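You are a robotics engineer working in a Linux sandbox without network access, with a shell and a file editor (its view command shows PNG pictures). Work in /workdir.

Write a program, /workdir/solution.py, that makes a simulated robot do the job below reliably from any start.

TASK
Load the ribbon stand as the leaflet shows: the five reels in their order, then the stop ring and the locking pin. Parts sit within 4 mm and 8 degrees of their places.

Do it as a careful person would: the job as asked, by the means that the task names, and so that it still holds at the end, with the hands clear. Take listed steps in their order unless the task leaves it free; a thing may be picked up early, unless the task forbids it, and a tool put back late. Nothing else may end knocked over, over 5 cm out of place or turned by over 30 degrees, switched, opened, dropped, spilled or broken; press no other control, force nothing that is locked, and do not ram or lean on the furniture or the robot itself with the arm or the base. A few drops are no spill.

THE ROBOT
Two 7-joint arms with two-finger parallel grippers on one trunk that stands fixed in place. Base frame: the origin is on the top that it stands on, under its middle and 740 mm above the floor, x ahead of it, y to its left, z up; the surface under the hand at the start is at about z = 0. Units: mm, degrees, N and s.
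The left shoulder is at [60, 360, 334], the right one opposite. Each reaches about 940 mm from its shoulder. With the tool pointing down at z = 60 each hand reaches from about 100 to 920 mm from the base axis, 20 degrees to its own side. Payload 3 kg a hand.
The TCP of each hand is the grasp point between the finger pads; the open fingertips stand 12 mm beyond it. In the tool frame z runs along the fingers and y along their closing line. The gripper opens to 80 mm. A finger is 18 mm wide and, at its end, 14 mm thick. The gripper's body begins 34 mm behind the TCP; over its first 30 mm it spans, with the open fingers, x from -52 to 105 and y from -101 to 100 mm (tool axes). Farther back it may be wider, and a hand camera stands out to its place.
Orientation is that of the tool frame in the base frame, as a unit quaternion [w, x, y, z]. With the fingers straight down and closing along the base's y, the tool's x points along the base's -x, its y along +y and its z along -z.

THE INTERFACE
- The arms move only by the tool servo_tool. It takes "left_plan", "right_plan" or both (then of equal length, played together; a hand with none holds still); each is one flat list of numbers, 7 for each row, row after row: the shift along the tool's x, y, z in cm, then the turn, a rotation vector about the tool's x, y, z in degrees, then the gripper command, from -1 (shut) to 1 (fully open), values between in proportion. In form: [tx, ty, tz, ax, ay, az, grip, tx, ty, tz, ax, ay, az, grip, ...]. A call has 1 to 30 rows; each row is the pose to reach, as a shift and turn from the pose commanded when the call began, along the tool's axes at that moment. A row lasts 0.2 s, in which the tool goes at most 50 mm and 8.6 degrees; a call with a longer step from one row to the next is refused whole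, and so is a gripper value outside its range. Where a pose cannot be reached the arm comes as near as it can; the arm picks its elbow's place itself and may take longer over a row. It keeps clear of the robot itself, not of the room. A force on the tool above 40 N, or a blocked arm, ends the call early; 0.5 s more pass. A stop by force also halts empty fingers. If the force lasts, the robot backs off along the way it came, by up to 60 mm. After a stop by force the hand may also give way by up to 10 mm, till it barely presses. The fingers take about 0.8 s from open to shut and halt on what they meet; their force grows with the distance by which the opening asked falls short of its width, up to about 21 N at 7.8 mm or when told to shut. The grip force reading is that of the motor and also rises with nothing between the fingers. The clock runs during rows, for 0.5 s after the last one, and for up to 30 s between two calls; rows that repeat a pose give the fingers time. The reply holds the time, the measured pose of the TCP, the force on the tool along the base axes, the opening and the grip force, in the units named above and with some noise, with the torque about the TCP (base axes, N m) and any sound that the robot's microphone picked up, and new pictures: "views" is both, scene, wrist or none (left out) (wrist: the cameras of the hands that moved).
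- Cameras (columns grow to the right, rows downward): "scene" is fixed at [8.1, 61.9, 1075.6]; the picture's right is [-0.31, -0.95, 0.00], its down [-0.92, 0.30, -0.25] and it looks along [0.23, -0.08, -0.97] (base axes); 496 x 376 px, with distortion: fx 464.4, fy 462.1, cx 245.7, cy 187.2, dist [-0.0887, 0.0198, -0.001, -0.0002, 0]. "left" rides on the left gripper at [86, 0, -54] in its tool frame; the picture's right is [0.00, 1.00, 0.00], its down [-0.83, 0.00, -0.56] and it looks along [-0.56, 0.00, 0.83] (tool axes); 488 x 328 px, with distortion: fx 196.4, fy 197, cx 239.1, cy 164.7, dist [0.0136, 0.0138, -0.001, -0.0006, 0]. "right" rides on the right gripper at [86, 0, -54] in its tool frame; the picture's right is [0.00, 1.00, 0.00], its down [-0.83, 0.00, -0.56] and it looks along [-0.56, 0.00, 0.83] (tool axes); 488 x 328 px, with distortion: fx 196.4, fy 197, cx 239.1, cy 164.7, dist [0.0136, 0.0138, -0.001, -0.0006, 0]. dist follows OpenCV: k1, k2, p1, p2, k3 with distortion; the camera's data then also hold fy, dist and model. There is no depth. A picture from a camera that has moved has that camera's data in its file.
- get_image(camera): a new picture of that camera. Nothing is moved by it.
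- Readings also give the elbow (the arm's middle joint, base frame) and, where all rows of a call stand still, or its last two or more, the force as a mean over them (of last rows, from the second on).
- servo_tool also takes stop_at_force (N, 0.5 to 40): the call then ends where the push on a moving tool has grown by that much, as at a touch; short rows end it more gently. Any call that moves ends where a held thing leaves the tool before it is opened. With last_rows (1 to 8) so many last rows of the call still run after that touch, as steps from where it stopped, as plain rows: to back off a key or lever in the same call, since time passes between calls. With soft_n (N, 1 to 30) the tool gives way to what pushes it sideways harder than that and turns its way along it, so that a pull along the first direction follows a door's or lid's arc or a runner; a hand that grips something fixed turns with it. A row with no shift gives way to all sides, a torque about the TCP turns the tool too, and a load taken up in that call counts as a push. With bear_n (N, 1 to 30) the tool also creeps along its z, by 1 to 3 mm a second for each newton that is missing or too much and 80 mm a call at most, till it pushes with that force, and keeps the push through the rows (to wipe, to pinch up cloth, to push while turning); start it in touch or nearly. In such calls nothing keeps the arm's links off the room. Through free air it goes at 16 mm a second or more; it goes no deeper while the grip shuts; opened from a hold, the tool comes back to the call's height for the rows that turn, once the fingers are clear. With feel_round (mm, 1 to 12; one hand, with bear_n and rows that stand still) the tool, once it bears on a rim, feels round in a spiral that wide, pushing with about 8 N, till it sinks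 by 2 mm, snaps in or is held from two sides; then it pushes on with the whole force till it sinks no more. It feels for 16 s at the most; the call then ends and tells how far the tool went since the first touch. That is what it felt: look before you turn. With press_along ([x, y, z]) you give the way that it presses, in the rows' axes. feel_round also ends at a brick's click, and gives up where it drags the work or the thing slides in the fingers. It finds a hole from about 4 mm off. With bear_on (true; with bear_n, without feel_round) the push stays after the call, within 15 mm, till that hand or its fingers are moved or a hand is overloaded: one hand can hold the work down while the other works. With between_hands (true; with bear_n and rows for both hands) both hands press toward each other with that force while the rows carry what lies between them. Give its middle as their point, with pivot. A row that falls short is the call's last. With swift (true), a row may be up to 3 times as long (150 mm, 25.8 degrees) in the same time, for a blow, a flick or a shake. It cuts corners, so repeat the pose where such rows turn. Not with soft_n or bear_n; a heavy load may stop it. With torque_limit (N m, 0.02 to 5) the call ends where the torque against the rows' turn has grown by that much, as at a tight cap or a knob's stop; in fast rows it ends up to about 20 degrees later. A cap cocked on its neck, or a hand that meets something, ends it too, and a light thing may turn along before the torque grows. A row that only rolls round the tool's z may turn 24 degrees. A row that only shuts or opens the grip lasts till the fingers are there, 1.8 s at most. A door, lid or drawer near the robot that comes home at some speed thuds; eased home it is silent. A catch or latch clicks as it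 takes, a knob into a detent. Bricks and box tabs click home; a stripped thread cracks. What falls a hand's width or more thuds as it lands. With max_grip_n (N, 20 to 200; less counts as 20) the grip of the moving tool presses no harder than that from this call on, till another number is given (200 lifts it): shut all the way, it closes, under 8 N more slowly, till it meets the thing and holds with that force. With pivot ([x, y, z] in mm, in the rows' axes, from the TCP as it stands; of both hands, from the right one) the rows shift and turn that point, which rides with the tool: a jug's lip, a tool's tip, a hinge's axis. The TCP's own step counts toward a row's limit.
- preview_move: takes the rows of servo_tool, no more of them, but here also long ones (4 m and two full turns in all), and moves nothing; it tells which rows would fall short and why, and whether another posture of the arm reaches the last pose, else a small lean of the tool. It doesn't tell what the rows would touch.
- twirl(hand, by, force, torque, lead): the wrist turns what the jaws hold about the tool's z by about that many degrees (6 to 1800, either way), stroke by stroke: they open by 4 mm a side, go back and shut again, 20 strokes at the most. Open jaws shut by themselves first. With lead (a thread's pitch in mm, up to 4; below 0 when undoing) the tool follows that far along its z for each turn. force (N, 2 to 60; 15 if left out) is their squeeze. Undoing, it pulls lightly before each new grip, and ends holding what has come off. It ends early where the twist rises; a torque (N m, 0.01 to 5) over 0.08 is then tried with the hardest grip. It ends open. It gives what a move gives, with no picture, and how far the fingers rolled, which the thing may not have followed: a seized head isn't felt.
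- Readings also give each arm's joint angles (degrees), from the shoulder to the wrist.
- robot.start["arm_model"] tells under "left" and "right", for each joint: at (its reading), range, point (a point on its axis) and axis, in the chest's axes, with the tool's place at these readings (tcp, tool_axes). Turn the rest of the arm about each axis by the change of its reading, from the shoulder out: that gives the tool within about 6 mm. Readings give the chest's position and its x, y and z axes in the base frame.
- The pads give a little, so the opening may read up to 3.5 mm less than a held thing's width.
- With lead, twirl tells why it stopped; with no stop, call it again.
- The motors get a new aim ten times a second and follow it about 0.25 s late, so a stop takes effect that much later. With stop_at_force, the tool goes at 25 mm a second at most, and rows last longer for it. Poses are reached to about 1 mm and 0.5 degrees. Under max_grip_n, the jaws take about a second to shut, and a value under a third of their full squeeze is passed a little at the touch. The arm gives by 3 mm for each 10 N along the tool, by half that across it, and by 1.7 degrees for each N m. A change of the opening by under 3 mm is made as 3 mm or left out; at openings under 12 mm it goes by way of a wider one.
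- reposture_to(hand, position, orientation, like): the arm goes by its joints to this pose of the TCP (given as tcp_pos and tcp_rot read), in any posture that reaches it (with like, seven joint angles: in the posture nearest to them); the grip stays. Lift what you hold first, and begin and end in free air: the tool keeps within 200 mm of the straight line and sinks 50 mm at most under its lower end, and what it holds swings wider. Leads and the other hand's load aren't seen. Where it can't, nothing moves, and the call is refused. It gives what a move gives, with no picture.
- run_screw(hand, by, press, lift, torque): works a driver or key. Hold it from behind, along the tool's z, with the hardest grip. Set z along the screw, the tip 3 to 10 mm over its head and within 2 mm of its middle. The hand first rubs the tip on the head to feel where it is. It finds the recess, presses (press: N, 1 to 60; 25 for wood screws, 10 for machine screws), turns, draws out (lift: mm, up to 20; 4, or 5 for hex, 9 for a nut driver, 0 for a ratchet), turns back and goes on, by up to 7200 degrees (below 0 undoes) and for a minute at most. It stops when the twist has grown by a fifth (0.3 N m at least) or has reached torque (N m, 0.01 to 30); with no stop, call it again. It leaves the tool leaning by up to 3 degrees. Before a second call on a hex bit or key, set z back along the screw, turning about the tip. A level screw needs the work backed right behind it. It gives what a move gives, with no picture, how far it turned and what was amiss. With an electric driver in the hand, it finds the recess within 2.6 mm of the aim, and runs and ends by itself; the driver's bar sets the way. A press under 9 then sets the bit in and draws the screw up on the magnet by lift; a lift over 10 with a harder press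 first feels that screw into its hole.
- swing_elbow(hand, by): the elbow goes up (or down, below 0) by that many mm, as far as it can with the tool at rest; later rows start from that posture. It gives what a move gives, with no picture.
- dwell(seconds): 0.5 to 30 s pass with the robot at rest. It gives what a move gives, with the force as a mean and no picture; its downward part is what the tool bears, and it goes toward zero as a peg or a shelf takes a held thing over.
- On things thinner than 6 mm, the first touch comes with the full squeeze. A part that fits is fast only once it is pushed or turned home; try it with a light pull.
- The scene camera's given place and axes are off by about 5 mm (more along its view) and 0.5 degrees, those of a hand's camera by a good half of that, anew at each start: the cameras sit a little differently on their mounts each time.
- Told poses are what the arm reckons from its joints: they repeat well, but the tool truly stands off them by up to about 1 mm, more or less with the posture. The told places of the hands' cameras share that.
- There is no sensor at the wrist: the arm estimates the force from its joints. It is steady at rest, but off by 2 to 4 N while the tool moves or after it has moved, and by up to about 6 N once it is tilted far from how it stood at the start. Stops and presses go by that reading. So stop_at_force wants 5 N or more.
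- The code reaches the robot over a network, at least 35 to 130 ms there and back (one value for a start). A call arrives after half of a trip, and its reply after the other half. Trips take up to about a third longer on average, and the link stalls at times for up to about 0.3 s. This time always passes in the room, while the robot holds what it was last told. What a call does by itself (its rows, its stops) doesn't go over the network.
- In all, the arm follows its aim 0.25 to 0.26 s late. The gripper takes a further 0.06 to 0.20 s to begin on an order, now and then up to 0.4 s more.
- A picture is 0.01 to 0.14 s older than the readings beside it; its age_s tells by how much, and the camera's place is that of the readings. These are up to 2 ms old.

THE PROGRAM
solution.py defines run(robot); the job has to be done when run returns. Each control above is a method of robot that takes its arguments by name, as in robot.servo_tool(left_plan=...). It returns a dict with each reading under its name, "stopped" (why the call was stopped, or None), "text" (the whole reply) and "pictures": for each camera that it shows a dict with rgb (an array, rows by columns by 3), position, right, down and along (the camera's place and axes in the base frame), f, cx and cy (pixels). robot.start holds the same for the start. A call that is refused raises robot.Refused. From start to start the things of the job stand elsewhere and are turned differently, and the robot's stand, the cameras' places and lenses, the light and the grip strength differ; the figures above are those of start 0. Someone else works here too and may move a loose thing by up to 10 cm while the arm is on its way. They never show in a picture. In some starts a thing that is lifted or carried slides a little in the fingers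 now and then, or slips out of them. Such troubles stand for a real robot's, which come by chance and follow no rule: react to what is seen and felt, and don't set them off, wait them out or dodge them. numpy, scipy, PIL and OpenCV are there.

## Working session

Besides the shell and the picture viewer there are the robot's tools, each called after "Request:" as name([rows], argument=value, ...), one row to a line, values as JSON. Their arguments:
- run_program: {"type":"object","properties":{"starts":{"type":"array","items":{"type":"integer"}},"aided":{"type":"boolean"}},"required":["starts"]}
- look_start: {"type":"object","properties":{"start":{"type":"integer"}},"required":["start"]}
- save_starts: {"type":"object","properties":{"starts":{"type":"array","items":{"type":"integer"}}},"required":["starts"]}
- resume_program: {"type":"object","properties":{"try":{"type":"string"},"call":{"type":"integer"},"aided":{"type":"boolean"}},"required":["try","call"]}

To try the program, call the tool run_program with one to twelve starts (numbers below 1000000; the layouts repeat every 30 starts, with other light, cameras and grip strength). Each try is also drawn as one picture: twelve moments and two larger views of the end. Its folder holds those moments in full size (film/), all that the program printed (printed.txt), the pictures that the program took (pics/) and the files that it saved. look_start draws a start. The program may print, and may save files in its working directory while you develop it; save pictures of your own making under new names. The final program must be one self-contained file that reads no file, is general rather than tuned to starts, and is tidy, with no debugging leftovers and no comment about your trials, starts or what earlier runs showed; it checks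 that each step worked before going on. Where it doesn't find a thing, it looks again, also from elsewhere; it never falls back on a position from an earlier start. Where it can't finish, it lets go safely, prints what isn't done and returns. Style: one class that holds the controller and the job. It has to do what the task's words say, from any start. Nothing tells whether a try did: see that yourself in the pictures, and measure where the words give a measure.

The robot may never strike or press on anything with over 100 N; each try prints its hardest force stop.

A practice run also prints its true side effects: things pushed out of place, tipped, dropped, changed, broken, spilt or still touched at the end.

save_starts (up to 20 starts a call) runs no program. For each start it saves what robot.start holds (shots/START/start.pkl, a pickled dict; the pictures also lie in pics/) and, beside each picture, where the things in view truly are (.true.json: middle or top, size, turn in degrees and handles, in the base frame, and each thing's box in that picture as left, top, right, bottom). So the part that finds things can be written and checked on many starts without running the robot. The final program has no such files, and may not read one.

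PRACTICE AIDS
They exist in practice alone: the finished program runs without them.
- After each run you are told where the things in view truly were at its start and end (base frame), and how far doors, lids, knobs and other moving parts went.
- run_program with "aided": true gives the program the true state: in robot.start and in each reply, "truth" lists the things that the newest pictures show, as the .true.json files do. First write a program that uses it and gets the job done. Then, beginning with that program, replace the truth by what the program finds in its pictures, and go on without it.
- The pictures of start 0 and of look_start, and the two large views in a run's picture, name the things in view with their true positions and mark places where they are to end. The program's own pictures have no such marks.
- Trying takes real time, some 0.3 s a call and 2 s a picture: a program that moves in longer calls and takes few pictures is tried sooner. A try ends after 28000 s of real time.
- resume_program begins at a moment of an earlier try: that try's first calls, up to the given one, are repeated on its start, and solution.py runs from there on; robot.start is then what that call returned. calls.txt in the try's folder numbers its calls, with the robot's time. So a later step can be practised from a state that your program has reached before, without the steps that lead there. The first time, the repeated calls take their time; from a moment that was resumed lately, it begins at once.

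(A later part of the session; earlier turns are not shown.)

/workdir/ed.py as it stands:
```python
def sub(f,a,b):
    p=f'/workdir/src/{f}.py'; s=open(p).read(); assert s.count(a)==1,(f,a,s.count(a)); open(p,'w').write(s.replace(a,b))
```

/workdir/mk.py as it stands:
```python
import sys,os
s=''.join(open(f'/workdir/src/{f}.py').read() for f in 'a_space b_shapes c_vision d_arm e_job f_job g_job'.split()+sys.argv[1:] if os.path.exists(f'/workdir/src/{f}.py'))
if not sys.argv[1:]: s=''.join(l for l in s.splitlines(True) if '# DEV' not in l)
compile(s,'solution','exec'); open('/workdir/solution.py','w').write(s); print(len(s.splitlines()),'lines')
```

```bash
cd /workdir; cat src/f_job.py src/g_job.py
```

```text
    # ------------------------------------------------------------ looking

    def look(self):
        """A view from the working hand; what it holds is found anew in it."""
        picture = self.robot.get_image(camera=self.hand)["pictures"][self.hand]
        view = make_view(picture, self.cameras[self.hand], self.width())
        if self.load:
            part = self.load.part
            slides = [shift(x, 0, z) for x in (0, 6, -6, 12, -12) for z in (0, 6, 12, 18, 24, -6)]
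            pose = self.locate(part, [view], HELD, view.tool @ slides @ self.load.frame)
            if pose is None:
                self.command(self.robot.dwell, seconds=1.0)     # empty fingers close meanwhile
                raise RuntimeError(f"the {part.name} is not seen well in the fingers")
            self.load.frame = inv(view.tool) @ pose
            view.fingers += placed(pose, part.solids)
        return view

    def riders(self, item):
        return [part for part in self.parts if part.on_rod and item is self.stand]

    def put(self, item, pose):
        """Note where a thing is; the stand takes what hangs on its rod along."""
        for part in self.riders(item):
            part.pose = pose @ inv(item.pose) @ part.pose
        item.pose = pose

    def floor(self, points):
        """The height of the table, a board or the stand's base under each point."""
        slabs = [placed(item.pose, item.solids[:1]) for item in self.boards + [self.stand]]
        return np.max([2 * slab[0].half[2] * (distance(slab, points * [1, 1, 0] + [0, 0, 6]) < 0) for slab in slabs], 0)

    def sight(self, item, view, anywhere=False):
        """A view, its evidence for a thing, and how deep it sees; a wide search blanks out the known things."""
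        known = self.room(item, *self.riders(item))
        depths = depth_map(view, view.fingers + known)
        if anywhere:
            ground = placed(shift(z=0 if item.colour == PLY else 22), self.fixed[:1])
            depths[depth_map(view, known) < depth_map(view, ground) - 0.1] = 0
        return view, evidence(view, item), depths

    def locate(self, item, views, play, seeds=None):
        """Fit a thing to the views, from seed poses or from anywhere; None if they don't bear the fit out."""
        anywhere = seeds is None
        sights = [self.sight(item, view, anywhere) for view in views]

        def worth(poses, count):
            agree, area = agreement(item, poses, sights, count)
            if play is LOOSE:
                lowest = carry(poses, item.centres[item.spots[:120]])[..., 2].min(1)
                astray = np.abs(lowest - np.clip(lowest, -1, self.floor(poses[:, :3, 3]) + 1))
                agree -= area * astray / 10
            return agree

        if anywhere:
            seeds = seeds_in(item, sights, (5, 50) if item.is_part else (0, 0), self.chance)
        if len(seeds) < 1 + anywhere:
            return None
        spread = np.where(np.array(play) > 1.5, play, 0)
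        if anywhere:
            starts = [climb(some @ rest, worth, 3 * spread, 10, self.chance)
                      for rest in RESTS[:1 + item.is_part] for some in (seeds[::2], seeds[1::2])]
        else:
            starts = [seeds[0], climb(np.array(seeds), worth, spread, 7, self.chance)]
        resting = [settled(item, start, self.floor(start[:3, 3])) for start in starts if play is LOOSE]
        free = [(start, play) for start in starts]
        leaning = not anywhere and 0.17 < abs(seeds[0][2, 0]) < 0.97
        trials = free + resting if leaning else resting + free      # the earlier ones are preferred
        riders = self.riders(item)
        others = self.fixed + self.solids(item, *riders)
        riding = [solid for part in riders for solid in placed(inv(item.pose) @ part.pose, part.solids)]
        reaches = (8, 5, 3, 2, 1.5, 1.2) if anywhere and play is FURNITURE else (4, 3, 2, 1.5, 1.2)
        fits = [fit_edges(item, start, views, others + placed(start, riding), leeway, reaches) for start, leeway in trials]
        poses, shares = map(np.array, zip(*fits))
        agree = agreement(item, poses, sights)[0]
        unexplained = np.maximum(0, 0.93 - agree / max(1, agree.max())) * item.is_part
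        best = np.argmax(shares - np.linspace(0, 0.1, len(fits)) - 2.5 * unexplained)
        pose, share = poses[best], shares[best]
        (ag,), (ar,) = agreement(item, pose[None], sights); self.last = (share, ag / max(ar, 1), ar, [round(float(f[1]), 2) for f in fits]+agree.round().tolist())   # DEV
        if share < 0.42 or not borne_out(item, pose, sights):
            return None
        return shift(z=max(0, -carry(pose, item.centres)[:, 2].min())) @ pose if play is LOOSE else pose

    def search(self, item, views):
        """Look for a thing round about where it was last seen, in the way that suits it."""
        if not item.is_part:
            steps = self.chance.uniform(-1, 1, (300, 6)) * [110, 110, 0, 0, 0, 25] * np.linspace(0, 1, 300)[:, None] ** 0.5
            return self.locate(item, views, FURNITURE, grounded(item.pose) @ nudge(steps))
        if not item.on_rod:
            return self.locate(item, views, LOOSE, [levelled(item.pose)])
        seeds = [self.seat(item) @ shift(-short) for short in np.arange(0, self.depth(item) - item.width / 2, 2.0)]
        return self.locate(item, views, LEANING if item is self.pin else SLIDING, seeds)

    def track(self, item, views):
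        """Fit a thing anew; if it is not about where it was thought to be, the plan for it is void."""
        before, pose = item.pose, self.search(item, views)
        if pose is None or not borne_out(item, pose, [self.sight(item, views[-1])]):
            pose = self.search(item, views[-1:])
        if pose is None and item.is_part and not item.on_rod:
            pose = self.locate(item, views[-1:], LOOSE)
        if pose is None:
            self.stale = True
            raise RuntimeError(f"the {item.name} is not seen where it was")
        self.put(item, pose)
        change = step_between(before, aimed(shift(*(pose - before)[:3, 3]) @ before, pose[:3, 0]))
        if norm(change[:3]) > 15 or norm(change[3:]) > 12:
            raise RuntimeError(f"the {item.name} has moved")

    def mind_neighbours(self, part, view):
        """Before the hand goes down to a part, make sure of the bigger things round it."""
        for item in self.boards + [self.leaflet]:
            if 0 < distance(placed(shift(z=part.pose[2, 3] - 8) @ item.pose, item.solids), part.pose[:3, 3]) < 60:
                pose = self.locate(item, self.overview + [view], FURNITURE, [item.pose])
                item.pose = item.pose if pose is None else grounded(pose)
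        shown = agreement(self.stand, self.stand.pose[None], [self.sight(self.stand, view)])[1][0]
        if shown > 5000 and self.setbacks < 2:
            pose = self.locate(self.stand, [view], FURNITURE, [self.stand.pose])
            if pose is None or norm((pose - self.stand.pose)[:3, 3]) > 20:
                self.stale = True
                raise RuntimeError("the stand is not seen where it was")

    def overlook(self, hand, viewpoints):
        """Views of the table from high above."""
        views = []
        for x, y, yaw in viewpoints:
            _, joints = self.posture_for(hand, [shift(x, y, 380) @ turn("z", 180 + yaw) @ turn("y", -28) @ DOWN])
            if joints is not None:
                self.travel(hand, joints)
                if not self.load and self.width() < 75:
                    self.set_fingers(80.0)
                views.append(self.look())
        camera = self.cameras[hand]
        if views and camera.place is camera.told:
            calibrate(camera, views, self.width())
            views = [make_view(view.picture, camera, self.width()) for view in views]
        return views

    def survey(self):
        """Look over the table, each time from other places, and find everything anew."""
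        viewpoints = next(self.viewpoints)
        hands = [self.hand] if self.load else sorted(HANDS, key=lambda hand: hand != self.hand)
        views = [view for hand in hands for view in self.overlook(hand, viewpoints[hand])]
        if not views:
            raise RuntimeError("the table could not be looked over")
        self.take_stock(views)

    def take_stock(self, views):
        if not self.overview:
            right, left, ahead = table_ends(views)
            self.bounds = [box((ahead, -2000, 0), (2000, 2000, 2000)), box((-2000, left, 0), (2000, 2000, 2000)),
                           box((-2000, -2000, 0), (2000, right, 2000))]
        for item in [self.leaflet] + self.boards + [self.stand]:
            pose = self.search(item, views) if self.overview else None
            if pose is None and (item is self.stand or not self.overview):
                pose = self.locate(item, views, FURNITURE)
                if pose is None:
                    raise RuntimeError(f"the {item.name} was not found")
            if pose is not None:
                self.put(item, grounded(pose))
        if not self.overview:
            order = reel_order(views, self.leaflet.pose)
            self.parts[:len(order)] = sorted(self.parts[:len(order)], key=lambda part: order.index(part.colour))
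        self.overview = views
        waiting = [part for part in self.parts if not part.home]
        for part in waiting[1:] if self.load else waiting:
            for on_rod in (part.on_rod, not part.on_rod) if part is waiting[0] else (False,):
                part.on_rod = on_rod
                part.pose = self.search(part, views) if on_rod else self.locate(part, views, LOOSE)
                if part.pose is not None:
                    break
                part.on_rod = False
        self.stale = False

    # ------------------------------------------------------------ handling

    def close_in(self, part, plan):
        """Bring the open hand by sight to its grip on a part; returns the part's frame in the tool."""
        planned, views = part.pose, []
        self.travel(plan.hand, plan.joints)
        self.set_fingers(plan.opening)
        for stage in (1, 2, 2):
            views.append(self.look())
            self.track(part, views)
            if stage == 1:
                self.mind_neighbours(part, views[0])
            pose = aimed(shift(*(part.pose - planned)[:3, 3]) @ planned, part.pose[:3, 0])
            change = pose @ inv(planned)
            opening, tool = self.make_room(part, change @ plan.grip.tool, plan.grip.span, margin=1.0)
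            if tool is None:
                raise RuntimeError(f"there is no room for the fingers round the {part.name}")
            if opening < self.openings[self.hand]:
                self.set_fingers(opening)
            self.move(self.approach(tool)[stage], TOUCH + 2)
            self.way_out = self.approach(tool)[1]
        return inv(self.tool()) @ change @ plan.grip.frame

    def drag(self, part, plan):
        """Draw a part along with the fingertips, and see where it comes to rest."""
        self.close_in(part, plan)
        if not self.glide(shift(z=-12) @ self.tool(), TOUCH, stride=1):
            raise RuntimeError(f"the fingertips did not meet the {part.name}")
        if part is not self.pin:
            self.glide(shift(z=-1.5) @ self.tool())
        self.glide(plan.grip.pull @ self.tool(), TOUCH + 4, stride=2)
        self.way_out = self.approach(self.tool())[1]
        self.withdraw()
        before, part.pose = part.pose, self.locate(part, [self.look()], LOOSE)
        if part.pose is not None and norm((part.pose - before)[:3, 3]) < 8:
            raise RuntimeError(f"the {part.name} did not come along with the fingertips")

    def pick(self, part, plan):
        """Take a part and lift it."""
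        frame = self.close_in(part, plan)
        opening = self.openings[self.hand]
        self.set_fingers(0.0)
        if abs(self.width() - plan.grip.span + 1) > 4:
            self.set_fingers(opening)
            raise RuntimeError(f"the fingers did not close on the {part.name}")
        if abs(frame[1, 0]) < 0.3:
            frame = aimed(shift(y=-frame[1, 3]) @ frame, frame[:3, 0] * [1, 0, 1])
        self.load = Record(part=part, frame=frame, width=self.width(), setbacks=self.setbacks)
        self.way_out = LIFT @ self.way_out
        self.move(LIFT @ self.tool(), touch=15)
        self.withdraw()

    def release(self):
        """Let go of the load where it is and draw the hand back."""
        part, width = self.load.part, self.load.width
        part.pose, self.load = self.tool() @ self.load.frame, None
        self.way_out = self.tool() @ shift(z=-part.radius - 15)
        for slack in (3, 8):        # barely open, the fingers steady it while it settles
            self.set_fingers(width + slack)
        self.withdraw()

    def set_down(self, spots):
        """Put the load on one of the spots, or else on any free one."""
        part, held = self.load.part, self.load.frame
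        plan = self.plan_set_down(self.hand, part, held, spots)
        if plan.cost == np.inf:
            attitude = self.tool() @ held
            attitude[:3, 3] = 0
            plan = self.plan_set_down(self.hand, part, held, [(0, spot) for spot in self.free_spots(part, attitude)])
        if plan.cost == np.inf:
            raise RuntimeError(f"there is no spot for the {part.name}")
        self.travel(self.hand, plan.joints)
        self.move(shift(z=30) @ plan.tool, touch=TOUCH + 2)
        self.glide(shift(z=-12) @ plan.tool, TOUCH, stride=1.5)
        self.release()

    def line_up(self, part, plan, gaps):
        """Bring the load by sight ever nearer to the start of its way in; returns the grip that it has."""
        self.travel(self.hand, plan.joints)
        planned, views = self.load.frame, []
        for gap in gaps:
            views.append(self.look())
            self.track(self.stand, views)
            slide = step_between(planned, self.load.frame)
            if norm(slide[:3]) > 5 or norm(slide[3:]) > 8:
                raise RuntimeError(f"the {part.name} has slid in the fingers")
            grip = plan.grip @ planned @ inv(self.load.frame)
            self.move(self.tool_for(part, grip, self.depth(part) + gap), TOUCH + 2)
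            self.way_out = self.tool_for(part, grip, self.depth(part) + gaps[0])
        return grip

    def hang(self, part, plan):
        """Slip the load onto the rod's end, and let go once the rod is felt to bear it."""
        grip = self.line_up(part, plan, (15, 4))
        self.glide(self.tool_for(part, grip, plan.end), min(12 + 3 * self.setbacks, 18), stride=2.5)
        if self.shortfall(part, self.tool() @ self.load.frame) > self.depth(part) - part.width / 2 - 8:
            raise RuntimeError(f"the {part.name} did not go onto the rod")
        if not self.glide(shift(z=-9) @ self.tool(), TOUCH, stride=1):
            raise RuntimeError(f"the rod does not bear the {part.name}")
        part.on_rod = True
        self.release()

    def insert_pin(self, plan):
        """Set the pin into its hole; a miss is made up mostly along the line of sight, where the camera sees worst."""
        pin, depth = self.pin, self.depth(self.pin)
        grip = self.line_up(pin, plan, (15, 7, 3))
        sightline = (self.tool() @ self.cameras[self.hand].place - self.seat(pin))[:2, 3]
        x, y = sightline / norm(sightline)
        for along, across in POKES:
            aside = shift(along * x - across * y, along * y + across * x)
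            if along or across:
                self.move(aside @ self.tool_for(pin, grip, depth + 4))
            met = self.glide(aside @ self.tool_for(pin, grip, -4), TOUCH, stride=1)
            if met and self.shortfall(pin, self.tool() @ self.load.frame) < depth / 2:
                pin.on_rod = True
                return self.release()
            self.move(shift(z=self.tool_for(pin, grip, depth + 4)[2, 3] - self.tool()[2, 3]) @ self.tool())
        raise RuntimeError("the pin did not go into its hole")

    def push_home(self, part):
        """See whether a part on the rod is in its place; if it is not, push it there with the fingertips."""
        plan = self.plan_push(part)
        if plan.cost == np.inf:
            raise RuntimeError(f"the {part.name} cannot be reached on the rod")
        self.travel(plan.hand, plan.joints)
        self.set_fingers(FORK)
        views = [self.look()]
        self.track(self.stand, views)
        self.track(part, views)
        short = self.shortfall(part, part.pose)
        if short < 2.5:
            self.stand = joined(self.stand, part, inv(self.stand.pose) @ self.seat(part))
            part.home, part.on_rod, part.pose = True, False, None
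            return
        if part is self.pin:
            self.set_fingers(0.0)
        self.move(self.tool_for(part, plan.grip, short + 8), TOUCH + 2)
        if not self.glide(self.tool_for(part, plan.grip, 4), TOUCH + 2):
            self.glide(self.tool_for(part, plan.grip, -3), TOUCH, stride=1)
        part.pose = self.tool() @ inv(plan.grip)
        self.way_out = self.tool_for(part, plan.grip, self.shortfall(part, part.pose) + 8)
        self.withdraw()

    def fetch(self, part):
        """Take a part so that it can go onto the stand; one that lies awkwardly is first moved to a better spot."""
        plan = self.plan_fetch(part)
        spots = [spot for spot in self.good_spots(part) if spot[0] < plan.cost - 3] if plan.cost > 10 else []
        detour = self.plan_shift(part, spots) if spots else Record(cost=np.inf)
        hemmed_in = min(plan.cost, detour.cost) > 12 + 2 * self.setbacks
        drag = self.plan_drag(part) if hemmed_in else Record(cost=np.inf)
        if drag.cost < detour.cost:
            self.drag(part, drag)
        elif detour.cost < np.inf:
            self.pick(part, detour)
            self.set_down(spots)
        elif plan.cost < np.inf:
            self.pick(part, plan)
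        else:
            self.stale = True
            raise RuntimeError(f"no grip can bring the {part.name} to the stand")

    def mount(self, part):
        """Put the load on the stand; if that can't be done as it is held, put it down to be taken anew."""
        plan = self.plan_mount(self.hand, part, self.load.frame)
        by_the_tips = norm(self.load.frame[:3, 3]) > 14
        if plan.cost == np.inf or by_the_tips or self.setbacks > self.load.setbacks + 3:
            self.set_down(self.good_spots(part))
        elif part is self.pin:
            self.insert_pin(plan)
        else:
            self.hang(part, plan)

    # ------------------------------------------------------------ the job

    def advance(self):
        """Take the next step with the first part that is not in its place."""
        part = next(part for part in self.parts if not part.home)
        self.withdraw()
        if self.stale:
            self.survey()
        elif self.load:
            self.mount(part)
        elif part.pose is None:
            self.stale = True
            raise RuntimeError(f"the {part.name} was not found")
        elif part.on_rod:
            self.push_home(part)
        else:
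            self.fetch(part)
        if part.home:
            self.setbacks = 0

    def park_both(self):
        for self.hand in HANDS:
            self.move(raised(self.tool(), 400))
        for self.hand in HANDS:
            self.travel(self.hand, PARKED)

    def work(self):
        self.park_both()
        for _ in range(120):
            if all(part.home for part in self.parts):
                return
            try:
                self.advance()
            except (RuntimeError, self.robot.Refused) as trouble:
                self.setbacks += 1
                print(f"Setback: {trouble}.")
                if self.setbacks > 12:
                    return

    def clear_away(self):
        """Put down whatever is still held, and take the hand away."""
        self.withdraw()
        if self.load:
            self.set_down([])
        self.travel(self.hand, PARKED)

    def run(self):
        for stage in (self.work, self.clear_away):
            try:
                stage()
            except (RuntimeError, self.robot.Refused) as trouble:
                print(f"Stopped: {trouble}.")
        missing = [part.name for part in self.parts if not part.home]
        print("Not in place: " + ", ".join(missing) + "." if missing else "The stand is loaded.")


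def run(robot):
    Loader(robot).run()
```

```bash
cd /workdir; export OMP_NUM_THREADS=1 OPENBLAS_NUM_THREADS=1; cat feas.py; cat src/log.py src/resume.py src/spy.py src/truth.py; cat resume.txt; cat lg.sh
```

```text
from devlib import *
np.set_printoptions(suppress=True,linewidth=190,precision=1)
starts=eval(sys.argv[1]); moved=len(sys.argv)>2; rng=np.random.default_rng(int(sys.argv[2]) if moved else 0)
for s in starts:
    L=world(s)
    if moved:
        for k in range(500):
            Q=L.stand.pose@nudge(np.r_[rng.uniform(60,100)*circle()[rng.integers(48)],0,0,0,rng.uniform(-15,15)])
            if distance(L.room(L.stand)[1:],carry(Q,L.stand.centres)).min()>5: L.stand.pose=Q; break
    t=time.process_time(); out='%d %s yaw %.0f:'%(s,L.stand.pose[:2,3],heading(L.stand.pose))
    for p in L.parts:
        plan=L.plan_fetch(p); out+=' %s%.1f'%(plan.hand[0] if plan.cost<np.inf else '',plan.cost)
        if plan.cost>10:
            spots=[x for x in L.good_spots(p) if x[0]<plan.cost-3]; d=L.plan_shift(p,spots) if spots else None
            out+='(detour %s -> %s)'%(d and '%.1f'%d.cost+(' %s %s o%.0f'%(d.hand,np.array(d.grip.key),d.opening) if d.cost<np.inf else ''),spots and '%.1f %s n%d'%(spots[0][0],spots[0][1][:2,3],len(spots)))
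        elif p is L.pin: out+=str(plan.grip.key)
        if p is L.pin and plan.cost>12: d=L.plan_drag(p); out+=" drag %.1f"%d.cost+(" %s %s"%(d.grip.key,d.grip.pull[:2,3]) if d.cost<np.inf else "")
        if plan.cost<np.inf: L.hand=plan.hand
        p.pose=L.seat(p)@shift(-(L.depth(p)-p.width-8)*(p is not L.pin)); p.on_rod=True; q=L.plan_push(p); out+='/%.1f'%q.cost
        L.stand=joined(L.stand,p,inv(L.stand.pose)@L.seat(p)); p.pose=None; p.on_rod=False
    print(out,'t%.0f'%(time.process_time()-t),flush=True)


np.set_printoptions(suppress=True,linewidth=200,precision=1)
def logged(L,robot):
    def wrap(name,after=None,before=None):
        f=getattr(L,name)
        def g(*a,**k):
            if before: before(*a,**k)
            r=f(*a,**k)
            if after: after(r,*a,**k)
            return r
        setattr(L,name,g)
    def located(P,item,views,play,seeds=None):
        kind={id(LOOSE):'loose',id(FURNITURE):'furn',id(HELD):'held',id(SLIDING):'rod',id(LEANING):'rod'}[id(play)]+('*' if seeds is None else '')
        if kind.endswith('*') and P is not None and not robot.truth: return
        sh,ra,ar,fits=getattr(L,'last',(0,0,0,0)); msg='   [%d] %s %s n%d share %.2f ratio %.2f area %d %s'%(len(robot.calls),kind,item.name,len(views),sh,ra,ar,[float(f) for f in fits] if fits else '')
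        if P is None: msg+=' REJECTED'
        elif seeds is not None and kind!='rod': msg+=' d%s'%step_between(seeds[0],P)
        elif kind=='rod': msg+=' seat%s'%step_between(L.seat(item),P)
        t=robot.truth.get(true_name(item))
        if P is not None and t and item.name not in('board','leaflet'):
            c=(P@shift(PIN_TIP-23))[:3,3] if item is L.pin else (P@shift(z=59))[:3,3] if item is L.stand else P[:3,3]
            msg+=' ERR%s'%(c-t['centre'])+(' yaw %.1f'%((heading(P)-t['yaw']+180)%360-180) if item is L.stand else ' tilt %.1f/%d'%(np.degrees(np.arccos(np.clip(-P[2,0],-1,1))),t['tilt']))
        print(msg)
    wrap('locate',located)
    def felt(r,goal,touch=None,stride=5.):
        if touch and (r or stride<5):
            print('   [%d] glide %s left %s force %s'%(len(robot.calls),'STOP' if r else 'ok',(goal-L.tool())[:3,3],np.array(L.reading[L.hand+'_ft_force'])))
    wrap('glide',felt)
    def head(name):
        def f(*a):
            msg='[%d] t%.0f %s'%(len(robot.calls),L.reading['time'],name)
            for x in a:
                if hasattr(x,'name'): msg+=' '+x.name
                elif hasattr(x,'cost'):
                    msg+=' %s cost %.1f'%(x.hand,x.cost)
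                    if hasattr(x,'opening'): msg+=' key %s open %.0f tool z %s'%(np.array(x.grip.key),x.opening,x.grip.tool[:3,2]*10)
            print(msg)
        return f
    for n in 'drag survey pick hang insert_pin push_home set_down release clear_away'.split(): wrap(n,before=head(n))
    def snap():
        import copy
        d={k:v for k,v in vars(L).items() if not callable(v) and k not in('robot','overview','viewpoints','reading')}
        d=copy.deepcopy(d); d['overview']=L.overview; d['reading']={k:v for k,v in L.reading.items() if k!='pictures'}; STATES[len(robot.calls)+BASE]=d
    wrap('advance',before=snap)
    return L
STATES={}; BASE=0
def save_states():
    for d in STATES.values():
        for v in d['overview']: v.maps=None; v.image=v.image.astype(np.float16)
    pickle.dump(STATES,open('states.pkl','wb'))
def body(robot):
    L=logged(Loader(robot),robot)
    try: L.run()
    finally: save_states(); pickle.dump([(it.name,it.pose) for it in [L.leaflet]+L.boards+[L.stand]+L.parts],open('world.pkl','wb'))
run=spied(body)
import builtins
_log=[]
def print(*a):
    s=' '.join(map(str,a)); _log.append(s); open('log.txt','a').write(s+'\n')
    if s.startswith(('Setback','Stopped','Not in','The stand is','Traceback','real')): builtins.print(s)


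def resumed(robot):
    global BASE
    import os
    path,call,*rest=open('/workdir/resume.txt').read().split(); BASE=int(call)
    L=Loader.__new__(Loader); vars(L).update(pickle.load(open(path+'/states.pkl','rb'))[BASE]); L.robot=robot; L.viewpoints=itertools.cycle(VIEWPOINTS[1:]+VIEWPOINTS[:1])
    for v in L.overview: v.image=v.image.astype(np.float32); v.maps=likeness(v.image)
    L.park_both=lambda: None
    if rest: L.setbacks=int(rest[0])
    L=logged(L,robot)
    try: L.run()
    finally: save_states()
run=spied(resumed)


import pickle, time, traceback
class Spy:
    def __init__(s,robot):
        s.r=robot; s.start=robot.start; s.Refused=robot.Refused; s.calls=[]; s.truth={}; s.boards=[]; s.note(robot.start)
    def note(s,rep):
        for t in rep.get('truth') or []:
            if t['name']=='parts board':
                s.boards=[b for b in s.boards if norm(np.subtract(b['centre'],t['centre']))>120]+[t]
            else: s.truth[t['name']]=t
    def __getattr__(s,name):
        f=getattr(s.r,name)
        def g(**kw):
            try: rep=f(**kw)
            except s.Refused as e:
                s.calls.append((name,kw,str(e))); print('REFUSED',name,e); raise
            s.calls.append((name,kw,rep)); s.note(rep)
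            if rep.get("stopped") and "as much as was asked" not in rep["stopped"]: print('  [%d] stopped:'%len(s.calls),rep['stopped'][:200])
            elif 'out of reach' in rep.get('text',''): print('  [%d] text:'%len(s.calls),[l for l in rep['text'].splitlines() if 'out of reach' in l])
            return rep
        return g
    def save(s): pickle.dump((s.start,s.calls),open('calls.pkl','wb'))
def spied(body):
    def run(robot):
        spy=Spy(robot); t=time.time(); c=time.process_time()
        try: body(spy)
        except Exception: print(traceback.format_exc())
        spy.save(); print('real %.0f cpu %.0f calls %d pics %d'%(time.time()-t,time.process_time()-c,len(spy.calls),sum(c[0]=='get_image' for c in spy.calls)))
    return run
def true_pose(t):
    n=t['name']; c=t['centre']
    if n=='ribbon stand': return shift(c[0],c[1],c[2]-59)@turn('z',t['yaw'])
    if n=='parts board': return shift(c[0],c[1],0)@turn('z',t['yaw']+90)
    if n=='stand leaflet': return shift(c[0],c[1],0)@turn('z',t['yaw']+90)@shift(-96)
    if n=='locking pin': return shift(*c)@turn('z',t['yaw']-90)@turn('y',90-t['tilt'])@shift(-(PIN_TIP-23))
    return shift(*c)@turn('z',t['yaw']+90)@turn('y',90-t['tilt'])
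def true_name(item): return {'stand':'ribbon stand','leaflet':'stand leaflet','board':'parts board'}.get(item.name,item.name.replace(' reel',' ribbon reel'))

/workdir/runs/029_start89 124 2
#!/bin/bash
# lg.sh run start from_regex
awk -v pat="$3" 'f||$0~pat{f=1;print}' runs/$(printf %03d $1)_start$2/log.txt | grep -v "furn \(leaflet\|board\)" | sed 's/area [0-9]* \[[^]]*\]//; s/share //; s/ratio //; s/  */ /g' | cut -c1-170
```

```bash
cd /workdir; export OMP_NUM_THREADS=1 OPENBLAS_NUM_THREADS=1; python3 - <<'E'
from ed import sub
sub('f_job','0.17 < abs(seeds[0][2, 0]) < 0.97','0.17 < abs(seeds[0][2, 0]) < 0.94')
E
(python3 feas.py "range(30,45)" > f1.txt 2>&1 &) ; python3 feas.py "range(45,60)" > f2.txt 2>&1; sleep 20; cat f1.txt f2.txt; echo "/workdir/runs/031_start98 41" > resume.txt; python3 mk.py truth spy log resume
```

```text
30 [372.9 -68.6] yaw 35: r2.0/0.2 r0.5/0.2 l1.1/0.5 l0.9/0.5 l2.0/0.5 r1.1/0.5 inf(detour inf -> 5.8 [520. 360.] n8) drag 6.1 (np.float64(69.64439392693426), 0) [13.9 37.5]/0.4 t35
31 [278.4 -91.1] yaw -42: l3.1/0.3 l1.5/0.3 l0.5/0.3 l1.9/0.3 l1.8/0.3 r2.4/0.8 l7.6(45, 0)/0.4 t7
32 [332.3 -67. ] yaw 28: r2.4/0.5 r0.6/0.3 l1.1/0.5 r1.2/0.3 l2.4/0.5 r1.2/0.5 r1.3(90, 0)/0.4 t4
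33 [ 323.3 -116.6] yaw -155: l7.3/0.9 l1.8/0.9 l0.6/0.9 l1.6/0.9 l20.9(detour 7.5 right [ 90 -50] o42 -> 0.6 [500. 280.] n8)/0.9 l4.0/0.9 inf(detour 5.8 right [ 0 20] o36 -> 6.0 [320. 320.] n8) drag 9.9 (np.float64(27.686025096955568), 15) [35.4 18.6]/0.3 t125
34 [279.4 -94.5] yaw 156: r4.1/1.0 r2.3/1.0 l1.2/0.7 l1.6/0.7 l2.7/0.7 r2.9/1.1 inf(detour 10.5 left [140   0] o38 -> 6.6 [560. 300.] n8) drag 6.3 (np.float64(-18.237328886664116), 0) [ 38.  -12.5]/0.5 t33
35 [323.8 -87.1] yaw 159: l2.9/0.7 l1.8/0.7 l0.7/0.6 r2.2/0.9 l2.7/0.6 r2.3/0.9 r6.3(45, 0)/0.5 t6
36 [311.8 -93.6] yaw 167: l3.8/0.6 l2.6/0.6 l0.7/0.6 l2.3/0.6 l2.1/0.6 r3.2/0.9 inf(detour 7.1 left [90  0] o62 -> 6.5 [540. 280.] n8) drag 9.1 (np.float64(-5.429119807472632), 0) [39.8 -3.8]/0.5 t26
37 [ 366.3 -136.7] yaw -98: l5.6/0.3 l1.0/0.3 l0.5/0.3 l1.4/0.3 r16.4(detour 7.4 right [270 -50] o42 -> 0.5 [500. 300.] n16)/0.6 l2.8/1.6 inf(detour inf -> 6.2 [320. 320.] n8) drag 8.3 (np.float64(73.24728805153853), 0) [11.5 38.3]/0.3 t74
45 [275.7 -44.7] yaw 144: r3.2/1.4 r1.3/1.3 l2.7/1.5 r1.9/1.1 l4.0/1.2 r2.0/2.0 r2.3(75, 0)/0.8 t11
46 [279.6 -79.7] yaw -145: r7.1/1.2 l2.9/0.9 l0.8/0.9 l1.4/0.9 l2.1/0.9 l4.7/1.8 r7.3(40, 0)/0.5 t13
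47 [349.4   6.2] yaw 25: l1.1/0.5 r1.2/0.3 l1.1/0.5 r1.1/0.3 l1.2/0.5 r2.2/0.5 inf(detour 6.9 right [160   0] o38 -> 5.3 [ 400. -440.] n8) drag 7.8 (np.float64(291.64294423585545), 0) [ 14.8 -37.2]/0.4 t25
48 [ 363.7 -120.4] yaw -97: l3.7/0.3 l0.5/0.3 l0.6/0.3 l0.5/0.3 l2.9/0.3 l1.5/1.6 r8.3(40, 0)/0.5 t12
49 [ 255.6 -137.4] yaw 152: r4.5/1.0 l1.3/0.7 l0.6/0.7 l1.0/0.7 l3.8/0.7 l1.3/0.9 inf(detour 10.7 left [130   0] o38 -> 6.9 [540. 280.] n8) drag 7.6 (np.float64(72.11484847632585), 0) [12.3 38.1]/0.2 t27
50 [262.3 -89.9] yaw 22: l2.4/0.5 r1.5/0.8 l1.1/0.5 l0.7/0.5 l2.8/0.5 r1.8/0.5 inf(detour 2.0 right [0 0] o36 -> 5.9 [440. -40.] n8) drag inf/0.5 t16
51 [342.2 -34.1] yaw 42: l1.1/0.5 r1.1/0.2 l1.0/0.5 r1.1/0.2 l2.4/0.5 r1.1/0.5 inf(detour inf -> 5.9 [320. 420.] n8) drag 7.4 (np.float64(-12.388381262571968), 0) [39.1 -8.6]/0.5 t31
52 [247.7 -22.6] yaw -10: l1.2/0.5 r1.2/0.8 l1.1/0.5 r1.4/0.5 l16.9(detour 3.9 left [270  20] o42 -> 0.6 [400.  60.] n16)/0.4 r2.8/0.6 inf(detour 9.3 right [160  20] o37 -> 6.2 [500. 340.] n8) drag inf/0.3 t42
53 [320.  -82.1] yaw 17: r2.3/0.8 r0.6/0.6 l1.1/0.4 r1.1/0.4 l3.4/0.4 r1.1/0.5 r1.3(90, 0)/0.4 t4
54 [292.1 -87.4] yaw -165: l5.4/0.9 l1.8/0.9 l0.6/0.9 l1.8/0.9 l1.9/0.9 l3.0/0.9 r8.0(50, 0)/0.5 t9
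55 [297.9 -79.7] yaw -110: l4.0/0.4 l2.1/0.4 l0.5/0.4 l0.8/0.4 l1.8/0.3 l4.6/2.0 l7.2(35, 0)/0.3 t7
56 [285.2 -71.2] yaw 6: r2.3/0.7 r0.6/0.7 l1.1/0.4 r1.2/0.4 l2.4/0.4 r1.2/0.5 r6.7(40, 0)/0.4 t4
57 [ 197.  -127.4] yaw 139: l5.9/0.9 l2.4/0.9 l0.7/0.9 l2.2/0.9 l20.0(detour 7.9 right [270 -50] o42 -> 0.6 [380. -80.] n8)/0.9 r3.8/1.2 r6.9(35, 0)/0.5 t54
58 [ 327.9 -154.9] yaw -178: l5.7/1.0 l1.9/1.0 l0.6/1.0 l1.5/1.0 l21.0(detour 7.5 right [270 -65] o42 -> 0.6 [500. 240.] n8)/0.9 l4.8/0.8 r4.4(75, 0)/0.5 t47
59 [241.5 -60.3] yaw 160: l3.1/1.2 l2.5/1.2 l1.2/1.2 l2.0/1.2 l2.9/1.1 r2.5/1.4 r2.9(90, 0)/0.5 t10
1596 lines
```

Request:
resume_program(try="031_start98", call=41, aided=true)

```text
start 98: the program ran to its end; ended at 762 s after 350 calls; force stops 0; side effects: none; picture: runs/032_start98/film.png
truly, at the start (base frame, mm): ribbon stand middle [301.0, -107.0, 59.0], turned 158.0 degrees; red ribbon reel middle [434.0, -370.0, 39.0], turned -174.0 degrees; gold ribbon reel middle [330.0, 125.0, 39.0], turned -173.0 degrees; green ribbon reel middle [339.0, -290.0, 39.0], turned -174.0 degrees; pink ribbon reel middle [408.0, 225.0, 39.0], turned -173.0 degrees; blue ribbon reel middle [265.0, -389.0, 39.0], turned -174.0 degrees; stop ring middle [246.0, 114.0, 30.0], turned -173.0 degrees; locking pin middle [317.0, -27.0, 10.0], turned 89.0 degrees; stand leaflet middle [609.0, -74.0, 133.0], turned -91.0 degrees; parts board middle [329.0, 175.0, 8.0], turned -83.0 degrees
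truly, at the end (base frame, mm): ribbon stand middle [301.0, -105.0, 59.0], turned 157.0 degrees; red ribbon reel middle [358.0, -129.0, 95.0], turned 67.0 degrees; gold ribbon reel middle [337.0, -120.0, 95.0], turned -113.0 degrees; green ribbon reel middle [316.0, -111.0, 95.0], turned 67.0 degrees; pink ribbon reel middle [295.0, -102.0, 95.0], turned -113.0 degrees; blue ribbon reel middle [274.0, -93.0, 95.0], turned -113.0 degrees; stop ring middle [256.0, -86.0, 95.0], turned -113.0 degrees; locking pin middle [242.0, -79.0, 114.0], turned 36.0 degrees
Setback: the red reel did not come along with the fingertips.
Setback: the locking pin slipped out of the fingers.
The stand is loaded.
real 835 cpu 225 calls 350 pics 69
```

```bash
cd /workdir; cat f1.txt | tail -8
```

```text
37 [ 366.3 -136.7] yaw -98: l5.6/0.3 l1.0/0.3 l0.5/0.3 l1.4/0.3 r16.4(detour 7.4 right [270 -50] o42 -> 0.5 [500. 300.] n16)/0.6 l2.8/1.6 inf(detour inf -> 6.2 [320. 320.] n8) drag 8.3 (np.float64(73.24728805153853), 0) [11.5 38.3]/0.3 t74
38 [ 301.4 -108.1] yaw 158: l3.3/0.7 l2.0/0.7 l0.6/0.6 l1.9/0.6 l1.9/0.6 r3.1/0.9 inf(detour 11.4 right [270 -50] o62 -> 6.4 [400. 400.] n8) drag 10.2 (np.float64(-0.6564852519716067), 15) [40.  -0.5]/0.5 t31
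39 [274.1 -95.4] yaw -3: r2.9/0.7 l1.3/0.4 l0.5/0.4 l0.7/0.4 l3.6/0.4 l1.2/0.5 r9.2(30, 0)/0.5 t7
40 [230.7 -93.4] yaw 146: r4.2/1.2 r2.6/1.2 l1.6/1.0 l2.2/1.0 l2.5/1.0 r3.2/1.2 r7.2(40, 0)/0.5 t13
41 [284.4 -75.2] yaw 15: r2.4/0.8 r0.6/0.8 l1.1/0.5 r1.1/0.4 l2.8/0.4 r1.1/0.5 r1.3(90, 0)/0.4 t7
42 [357.7 -45.2] yaw 156: l1.3/1.0 r1.3/0.7 l1.3/1.0 r1.3/0.7 l2.7/0.9 r1.3/0.9 r1.9(90, 0)/0.2 t10
43 [313.9 -68.3] yaw -18: l2.7/0.3 r1.1/0.6 l1.1/0.3 r5.0/0.5 l17.6(detour 4.2 left [90 20] o43 -> 1.1 [500. 300.] n8)/0.3 r1.2/0.6 r7.1(30, 0)/0.3 t72
44 [368.5 -44.8] yaw -175: r3.5/0.9 r1.8/0.9 l1.2/0.6 l1.0/0.6 l1.9/0.6 r2.4/0.9 r18.7(detour 10.4 right [ 10 -35] o37 -> 6.4 [560. 340.] n8) drag 24.3 (np.float64(360.7377086619608), -30) [40.   0.5]/0.5 t57
```

```bash
cd /workdir; ./lg.sh 32 98 "." | head -90; grep "Setback\|^\[" runs/032_start98/log.txt | cut -c1-130 | tail -50
```

```text
[0] t81 drag red reel left cost 8.0 key [243.8 -15. ] open 13 tool z [ 1.1 2.3 -9.7]
 [5] loose red reel n1 1.00 0.54 d[-0.4 0.5 2. 0. 0.1 0. ] ERR[-0.9 -0.2 0.7] tilt 0.0/180
 [5] furn stand n1 0.97 0.58 d[ 0.7 -2.3 0.5 -0.1 -0. -0. ] ERR[0. 0.3 0.5] yaw -0.3
 [7] loose red reel n2 1.00 0.53 d[-0.4 -0.1 -0.2 -0. 0. -0. ] ERR[-0.7 -0.1 1.1] tilt 0.0/180
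 [9] loose red reel n3 0.97 0.39 d[ 0.2 -0. -0. -118.3 -0.2 0.1] ERR[-0.7 -0.1 0.9] tilt 0.2/180
 [9] loose red reel n1 0.87 0.15 d[ 0.4 -0.1 -0. -166.6 -0.3 0. ] ERR[-0.7 -0.1 0.7] tilt 0.2/180
 [11] glide STOP left [ 0.1 0.5 -7.8] force [2.4 1. 1.7]
 [13] glide ok left [-0.1 -0.8 2.1] force [ 1.5 2.5 -0.6]
 [16] loose* red reel n1 1.00 0.51 ERR[-0.5 -0.2 1.1] tilt 0.0/180
Setback: the red reel did not come along with the fingertips.
[16] t137 pick red reel left cost 10.3 key [180 -50] open 72 tool z [ 0.4 7.7 -6.4]
 [19] loose red reel n1 1.00 0.50 d[-0.5 -0.6 0.3 -0. -0. -0. ] ERR[-1.2 -0.4 1.7] tilt 0.0/180
 [21] loose red reel n2 1.00 0.50 d[ 0.6 0.5 -0.1 -0. 0.1 -0. ] ERR[-0.7 -0.4 1.1] tilt 0.1/180
 [23] loose red reel n3 0.97 0.50 d[-0. -0.1 0. -0. -0. -0. ] ERR[-0.6 -0.4 1.1] tilt 0.1/180
[28] t186 set_down
 [33] glide STOP left [-0.5 -0.2 -1.7] force [2.5 0.7 0.3]
[33] t204 release
[37] t209 pick red reel left cost 3.0 key [0 0] open 72 tool z [ -0. 0. -10.]
 [41] loose red reel n1 0.90 0.62 d[ 0.4 -0.5 1.2 -0. 0.1 0.2] ERR[-0.7 -0.4 1. ] tilt 89.9/90
 [43] loose red reel n2 0.90 0.58 d[ 0.3 0.2 -1.1 0. 0.2 -0.1] ERR[-0.3 -0.5 -0. ] tilt 89.7/90
 [45] loose red reel n3 0.90 0.48 d[-0.2 0.1 0.3 0. -0. -0.1] ERR[-0.4 -0.3 0.3] tilt 89.8/90
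[50] t230 hang red reel left cost 1.8
 [53] held red reel n1 0.92 0.45 d[-0.7 -0.1 -0. -0. -0.3 0. ] ERR[ 0.3 -0.7 0.9] tilt 90.2/90
 [53] furn stand n1 1.00 0.51 d[ 0. -1.8 1.2 -0.1 0. -0.2] ERR[ 0.5 -0.4 1.2] yaw -0.5
 [55] held red reel n1 0.88 0.42 d[-0. 0. -0. -0. -0. -0.] ERR[-0.5 -0.7 -0.1] tilt 90.3/90
 [55] furn stand n2 0.98 0.62 d[ 0. 0.1 1. -0. 0.1 0. ] ERR[ 0.4 -0.4 1. ] yaw -0.4
 [57] glide ok left [-0.1 -0.3 -0. ] force [-0.5 -1. 1.1]
 [58] glide STOP left [ 0.1 0.4 -8.6] force [-0.2 -0.4 1.2]
[58] t245 release
[62] t249 push_home red reel
 [65] furn stand n1 0.99 0.52 d[-0.5 -0.2 1.5 -0.1 -0. 0. ] ERR[ 1. -0.5 1.5] yaw -0.4
 [65] rod red reel n1 0.89 0.71 seat[-120.6 0. 0.1 -0. -0.4 -0.2] ERR[-0.2 -0.2 1.7] tilt 90.4/90
 [68] glide STOP left [ 4.1 -2. 0.2] force [0.1 2. 1.7]
[70] t266 push_home red reel
 [73] furn stand n1 0.97 0.41 d[ 0.5 -0.7 0.9 -0.1 0.2 0. ] ERR[0.5 0.4 0.9] yaw -0.4
 [73] rod red reel n1 0.92 0.68 seat[ 0.3 -0.1 0.1 -0. -0.5 0. ] ERR[-0. -0.5 1.4] tilt 90.7/90
[73] t268 pick gold reel left cost 1.9 key [12 0] open 72 tool z [-0.2 2.1 -9.8]
 [76] loose gold reel n1 0.88 0.64 d[-1.1 0.9 -0.5 0. 0.1 0.5] ERR[-0.6 -0.8 0.4] tilt 89.9/90
 [76] furn stand n1 0.58 0.39 d[-0.4 4.4 -1.4 -0.1 0. 0.2] ERR[-0.8 -3.9 -0.5] yaw -0.2
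 [78] loose gold reel n2 0.88 0.62 d[ 0. 0.3 -0.9 0. 0.1 -0.2] ERR[-0.3 -0.7 -0.6] tilt 89.8/90
 [80] loose gold reel n3 0.88 0.53 d[-0.4 0. 1.3 -0. -0.2 0. ] ERR[-0.4 -0.3 0.8] tilt 89.9/90
[85] t288 hang gold reel left cost 0.7
 [87] held gold reel n1 0.96 0.48 d[-0.2 -0.1 -0.2 0. 0.1 -0.2] ERR[ 0.5 -0.9 0.8] tilt 90.3/90
 [87] furn stand n1 1.00 0.58 d[-0. 0.5 1.3 -0.1 0. 0.1] ERR[ 0.6 -0.2 1.3] yaw -0.3
 [89] held gold reel n1 0.94 0.48 d[-0. -0. -0. -0. -0.1 -0. ] ERR[ 0.4 -1. 0.6] tilt 89.8/90
 [89] furn stand n2 0.99 0.62 d[-0. 0.2 1.1 -0.1 0. 0.1] ERR[ 0.5 -0.3 1.1] yaw -0.3
 [91] glide ok left [ 0.3 -0.5 -0. ] force [-1.5 1.2 2. ]
 [92] glide STOP left [ 0. 0.4 -8.6] force [-2. 2. 1.8]
[92] t301 release
[96] t306 push_home gold reel
 [99] furn stand n1 0.99 0.37 d[-0.4 -0. 1.7 -0.1 -0. -0.2] ERR[ 0.9 -0.5 1.7] yaw -0.4
 [99] rod gold reel n1 0.88 0.58 seat[-100.6 0.1 0.1 -0. -0.3 0.2] ERR[-0.1 -0.9 1.9] tilt 90.3/90
 [102] glide STOP left [ 4.3 -1.2 0.3] force [0.2 2.8 1.5]
[104] t321 push_home gold reel
 [107] furn stand n1 0.87 0.42 d[ 0.4 -0.6 1.2 -0.1 0.3 -0. ] ERR[0.5 0.3 1.2] yaw -0.4
 [107] rod gold reel n1 0.94 0.57 seat[ 0.3 -0. 0.2 -0. -0.2 0. ] ERR[-0.3 -0.8 1.8] tilt 90.5/90
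[107] t323 pick green reel left cost 0.7 key [0 0] open 72 tool z [ -0. 0. -10.]
 [110] loose green reel n1 0.90 0.63 d[-1.8 0.9 1.6 0. -0.1 -0.4] ERR[ 0.2 -1.6 0.9] tilt 90.0/90
 [110] furn stand n1 0.82 0.85 d[-0. -1.4 -1.7 0.1 -0. -0.3] ERR[ 1.2 1.6 -0.4] yaw -0.7
 [112] loose green reel n2 0.90 0.57 d[-0.2 -0.3 -0.6 -0. -0.2 0. ] ERR[-0.2 -1.5 0.4] tilt 90.1/90
 [114] loose green reel n3 0.90 0.49 d[-0.1 -0. -0.3 0. -0.1 0. ] ERR[-0.2 -1.4 0.1] tilt 90.3/90
[119] t342 hang green reel left cost 0.2
 [122] held green reel n1 0.92 0.43 d[-0.1 -0.1 0.1 -0. 0.1 0. ] ERR[-0. -0.4 0.2] tilt 90.1/90
 [122] furn stand n1 1.00 0.59 d[-0.1 0.3 1.1 -0.1 0. -0. ] ERR[ 0.7 -0.1 1.1] yaw -0.4
 [124] held green reel n1 0.85 0.40 d[-0. 0. -0. 0. -0. -0.] ERR[0. 0. 0.5] tilt 90.1/90
 [124] furn stand n2 0.99 0.61 d[-0. 0.2 1. -0. 0.1 0. ] ERR[ 0.5 -0.2 1. ] yaw -0.4
 [126] glide ok left [ 0. 0.3 -0.8] force [0.2 0.4 0.1]
 [127] glide STOP left [ 0. 0.1 -7.9] force [-0.2 0.8 1.5]
[127] t357 release
[131] t361 push_home green reel
 [134] furn stand n1 1.00 0.40 d[ 0.5 -0.2 1.3 -0.1 0. 0.1] ERR[0.2 0. 1.3] yaw -0.3
 [134] rod green reel n1 0.88 0.64 seat[-73.8 0.1 0.4 -0. -0.1 -0.3] ERR[-0.3 0. 1.8] tilt 90.2/90
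 [137] glide STOP left [ 3.3 -0.9 0. ] force [-0.6 3.7 -0.6]
[139] t375 push_home green reel
 [142] furn stand n1 0.89 0.49 d[-0.7 -0.2 1. -0.1 0.3 -0.1] ERR[0.7 0. 1. ] yaw -0.5
 [142] rod green reel n1 0.94 0.65 seat[ 0.1 -0.1 0.5 -0. -0. 0. ] ERR[ 0.3 -0.2 1.7] tilt 90.3/90
[142] t377 pick pink reel left cost 1.5 key [0 0] open 72 tool z [ -0. 0. -10.]
 [145] loose pink reel n1 0.87 0.57 d[ 1.2 -0.7 -0.4 -0. -0.1 -1.2] ERR[-0.1 -0.5 -0.3] tilt 90.2/90
 [147] loose pink reel n2 0.88 0.55 d[ 0.2 -0.4 0.3 0. -0.1 0. ] ERR[ 0.3 -0.2 -0. ] tilt 90.3/90
 [149] loose pink reel n3 0.90 0.47 d[ 0.1 -0. -0. -0. -0.1 -0. ] ERR[ 0.2 -0.1 -0.1] tilt 90.4/90
[154] t396 hang pink reel left cost 0.2
 [156] held pink reel n1 0.92 0.41 d[-0.1 -0.1 0.4 0. 0.3 0.1] ERR[-0.1 -0. 0.9] tilt 90.1/90
 [156] furn stand n1 1.00 0.63 d[ 0.1 0.1 1.1 -0.1 0.1 0.1] ERR[ 0.7 -0.1 1.1] yaw -0.4
 [158] held pink reel n1 0.87 0.39 d[-0. 0. -0. 0. -0.1 -0. ] ERR[0.7 0. 0. ] tilt 90.2/90
 [158] furn stand n2 0.99 0.66 d[-0.1 0.2 1.1 -0. 0.2 -0. ] ERR[ 0.6 -0.3 1.1] yaw -0.4
 [160] glide ok left [-0.6 0.2 -0. ] force [-0.8 2.5 -1.1]
 [161] glide STOP left [-0.1 0.5 -8.7] force [-0.1 3.4 -0.4]
[161] t408 release
[165] t413 push_home pink reel
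 [168] furn stand n1 0.91 0.42 d[-0. -0.2 1.4 -0.1 0.2 -0. ] ERR[ 0.7 -0.2 1.4] yaw -0.4
[0] t81 drag red reel left cost 8.0 key [243.8 -15. ] open 13 tool z [ 1.1  2.3 -9.7]
Setback: the red reel did not come along with the fingertips.
[16] t137 pick red reel left cost 10.3 key [180 -50] open 72 tool z [ 0.4  7.7 -6.4]
[28] t186 set_down
[33] t204 release
[37] t209 pick red reel left cost 3.0 key [0 0] open 72 tool z [ -0.   0. -10.]
[50] t230 hang red reel left cost 1.8
[58] t245 release
[62] t249 push_home red reel
[70] t266 push_home red reel
[73] t268 pick gold reel left cost 1.9 key [12  0] open 72 tool z [-0.2  2.1 -9.8]
[85] t288 hang gold reel left cost 0.7
[92] t301 release
[96] t306 push_home gold reel
[104] t321 push_home gold reel
[107] t323 pick green reel left cost 0.7 key [0 0] open 72 tool z [ -0.   0. -10.]
[119] t342 hang green reel left cost 0.2
[127] t357 release
[131] t361 push_home green reel
[139] t375 push_home green reel
[142] t377 pick pink reel left cost 1.5 key [0 0] open 72 tool z [ -0.   0. -10.]
[154] t396 hang pink reel left cost 0.2
[161] t408 release
[165] t413 push_home pink reel
[173] t427 push_home pink reel
[176] t428 pick blue reel left cost 1.7 key [0 0] open 72 tool z [-2.1 -0.2 -9.8]
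[189] t450 hang blue reel left cost 0.3
[198] t467 release
[202] t471 push_home blue reel
[210] t483 push_home blue reel
[213] t485 pick stop ring right cost 3.0 key [0 0] open 52 tool z [  0.  -0. -10.]
[228] t511 hang stop ring right cost 2.1
[235] t523 release
[239] t528 push_home stop ring
[250] t546 push_home stop ring
[253] t548 pick locking pin left cost 11.2 key [80 20] open 56 tool z [-0.7 -3.3 -9.4]
[265] t592 set_down
[268] t608 release
[272] t612 pick locking pin left cost 6.3 key [45  0] open 36 tool z [-0.   7.1 -7.1]
Setback: the locking pin slipped out of the fingers.
[286] t635 survey
[297] t651 pick locking pin left cost 7.4 key [40  0] open 36 tool z [-0.   6.4 -7.7]
[311] t679 set_down
[314] t707 release
[318] t712 pick locking pin left cost 7.4 key [45  0] open 36 tool z [ 0.   7.1 -7. ]
[330] t731 insert_pin left cost 1.5
[341] t749 release
[345] t754 push_home locking pin
[348] t757 clear_away
```

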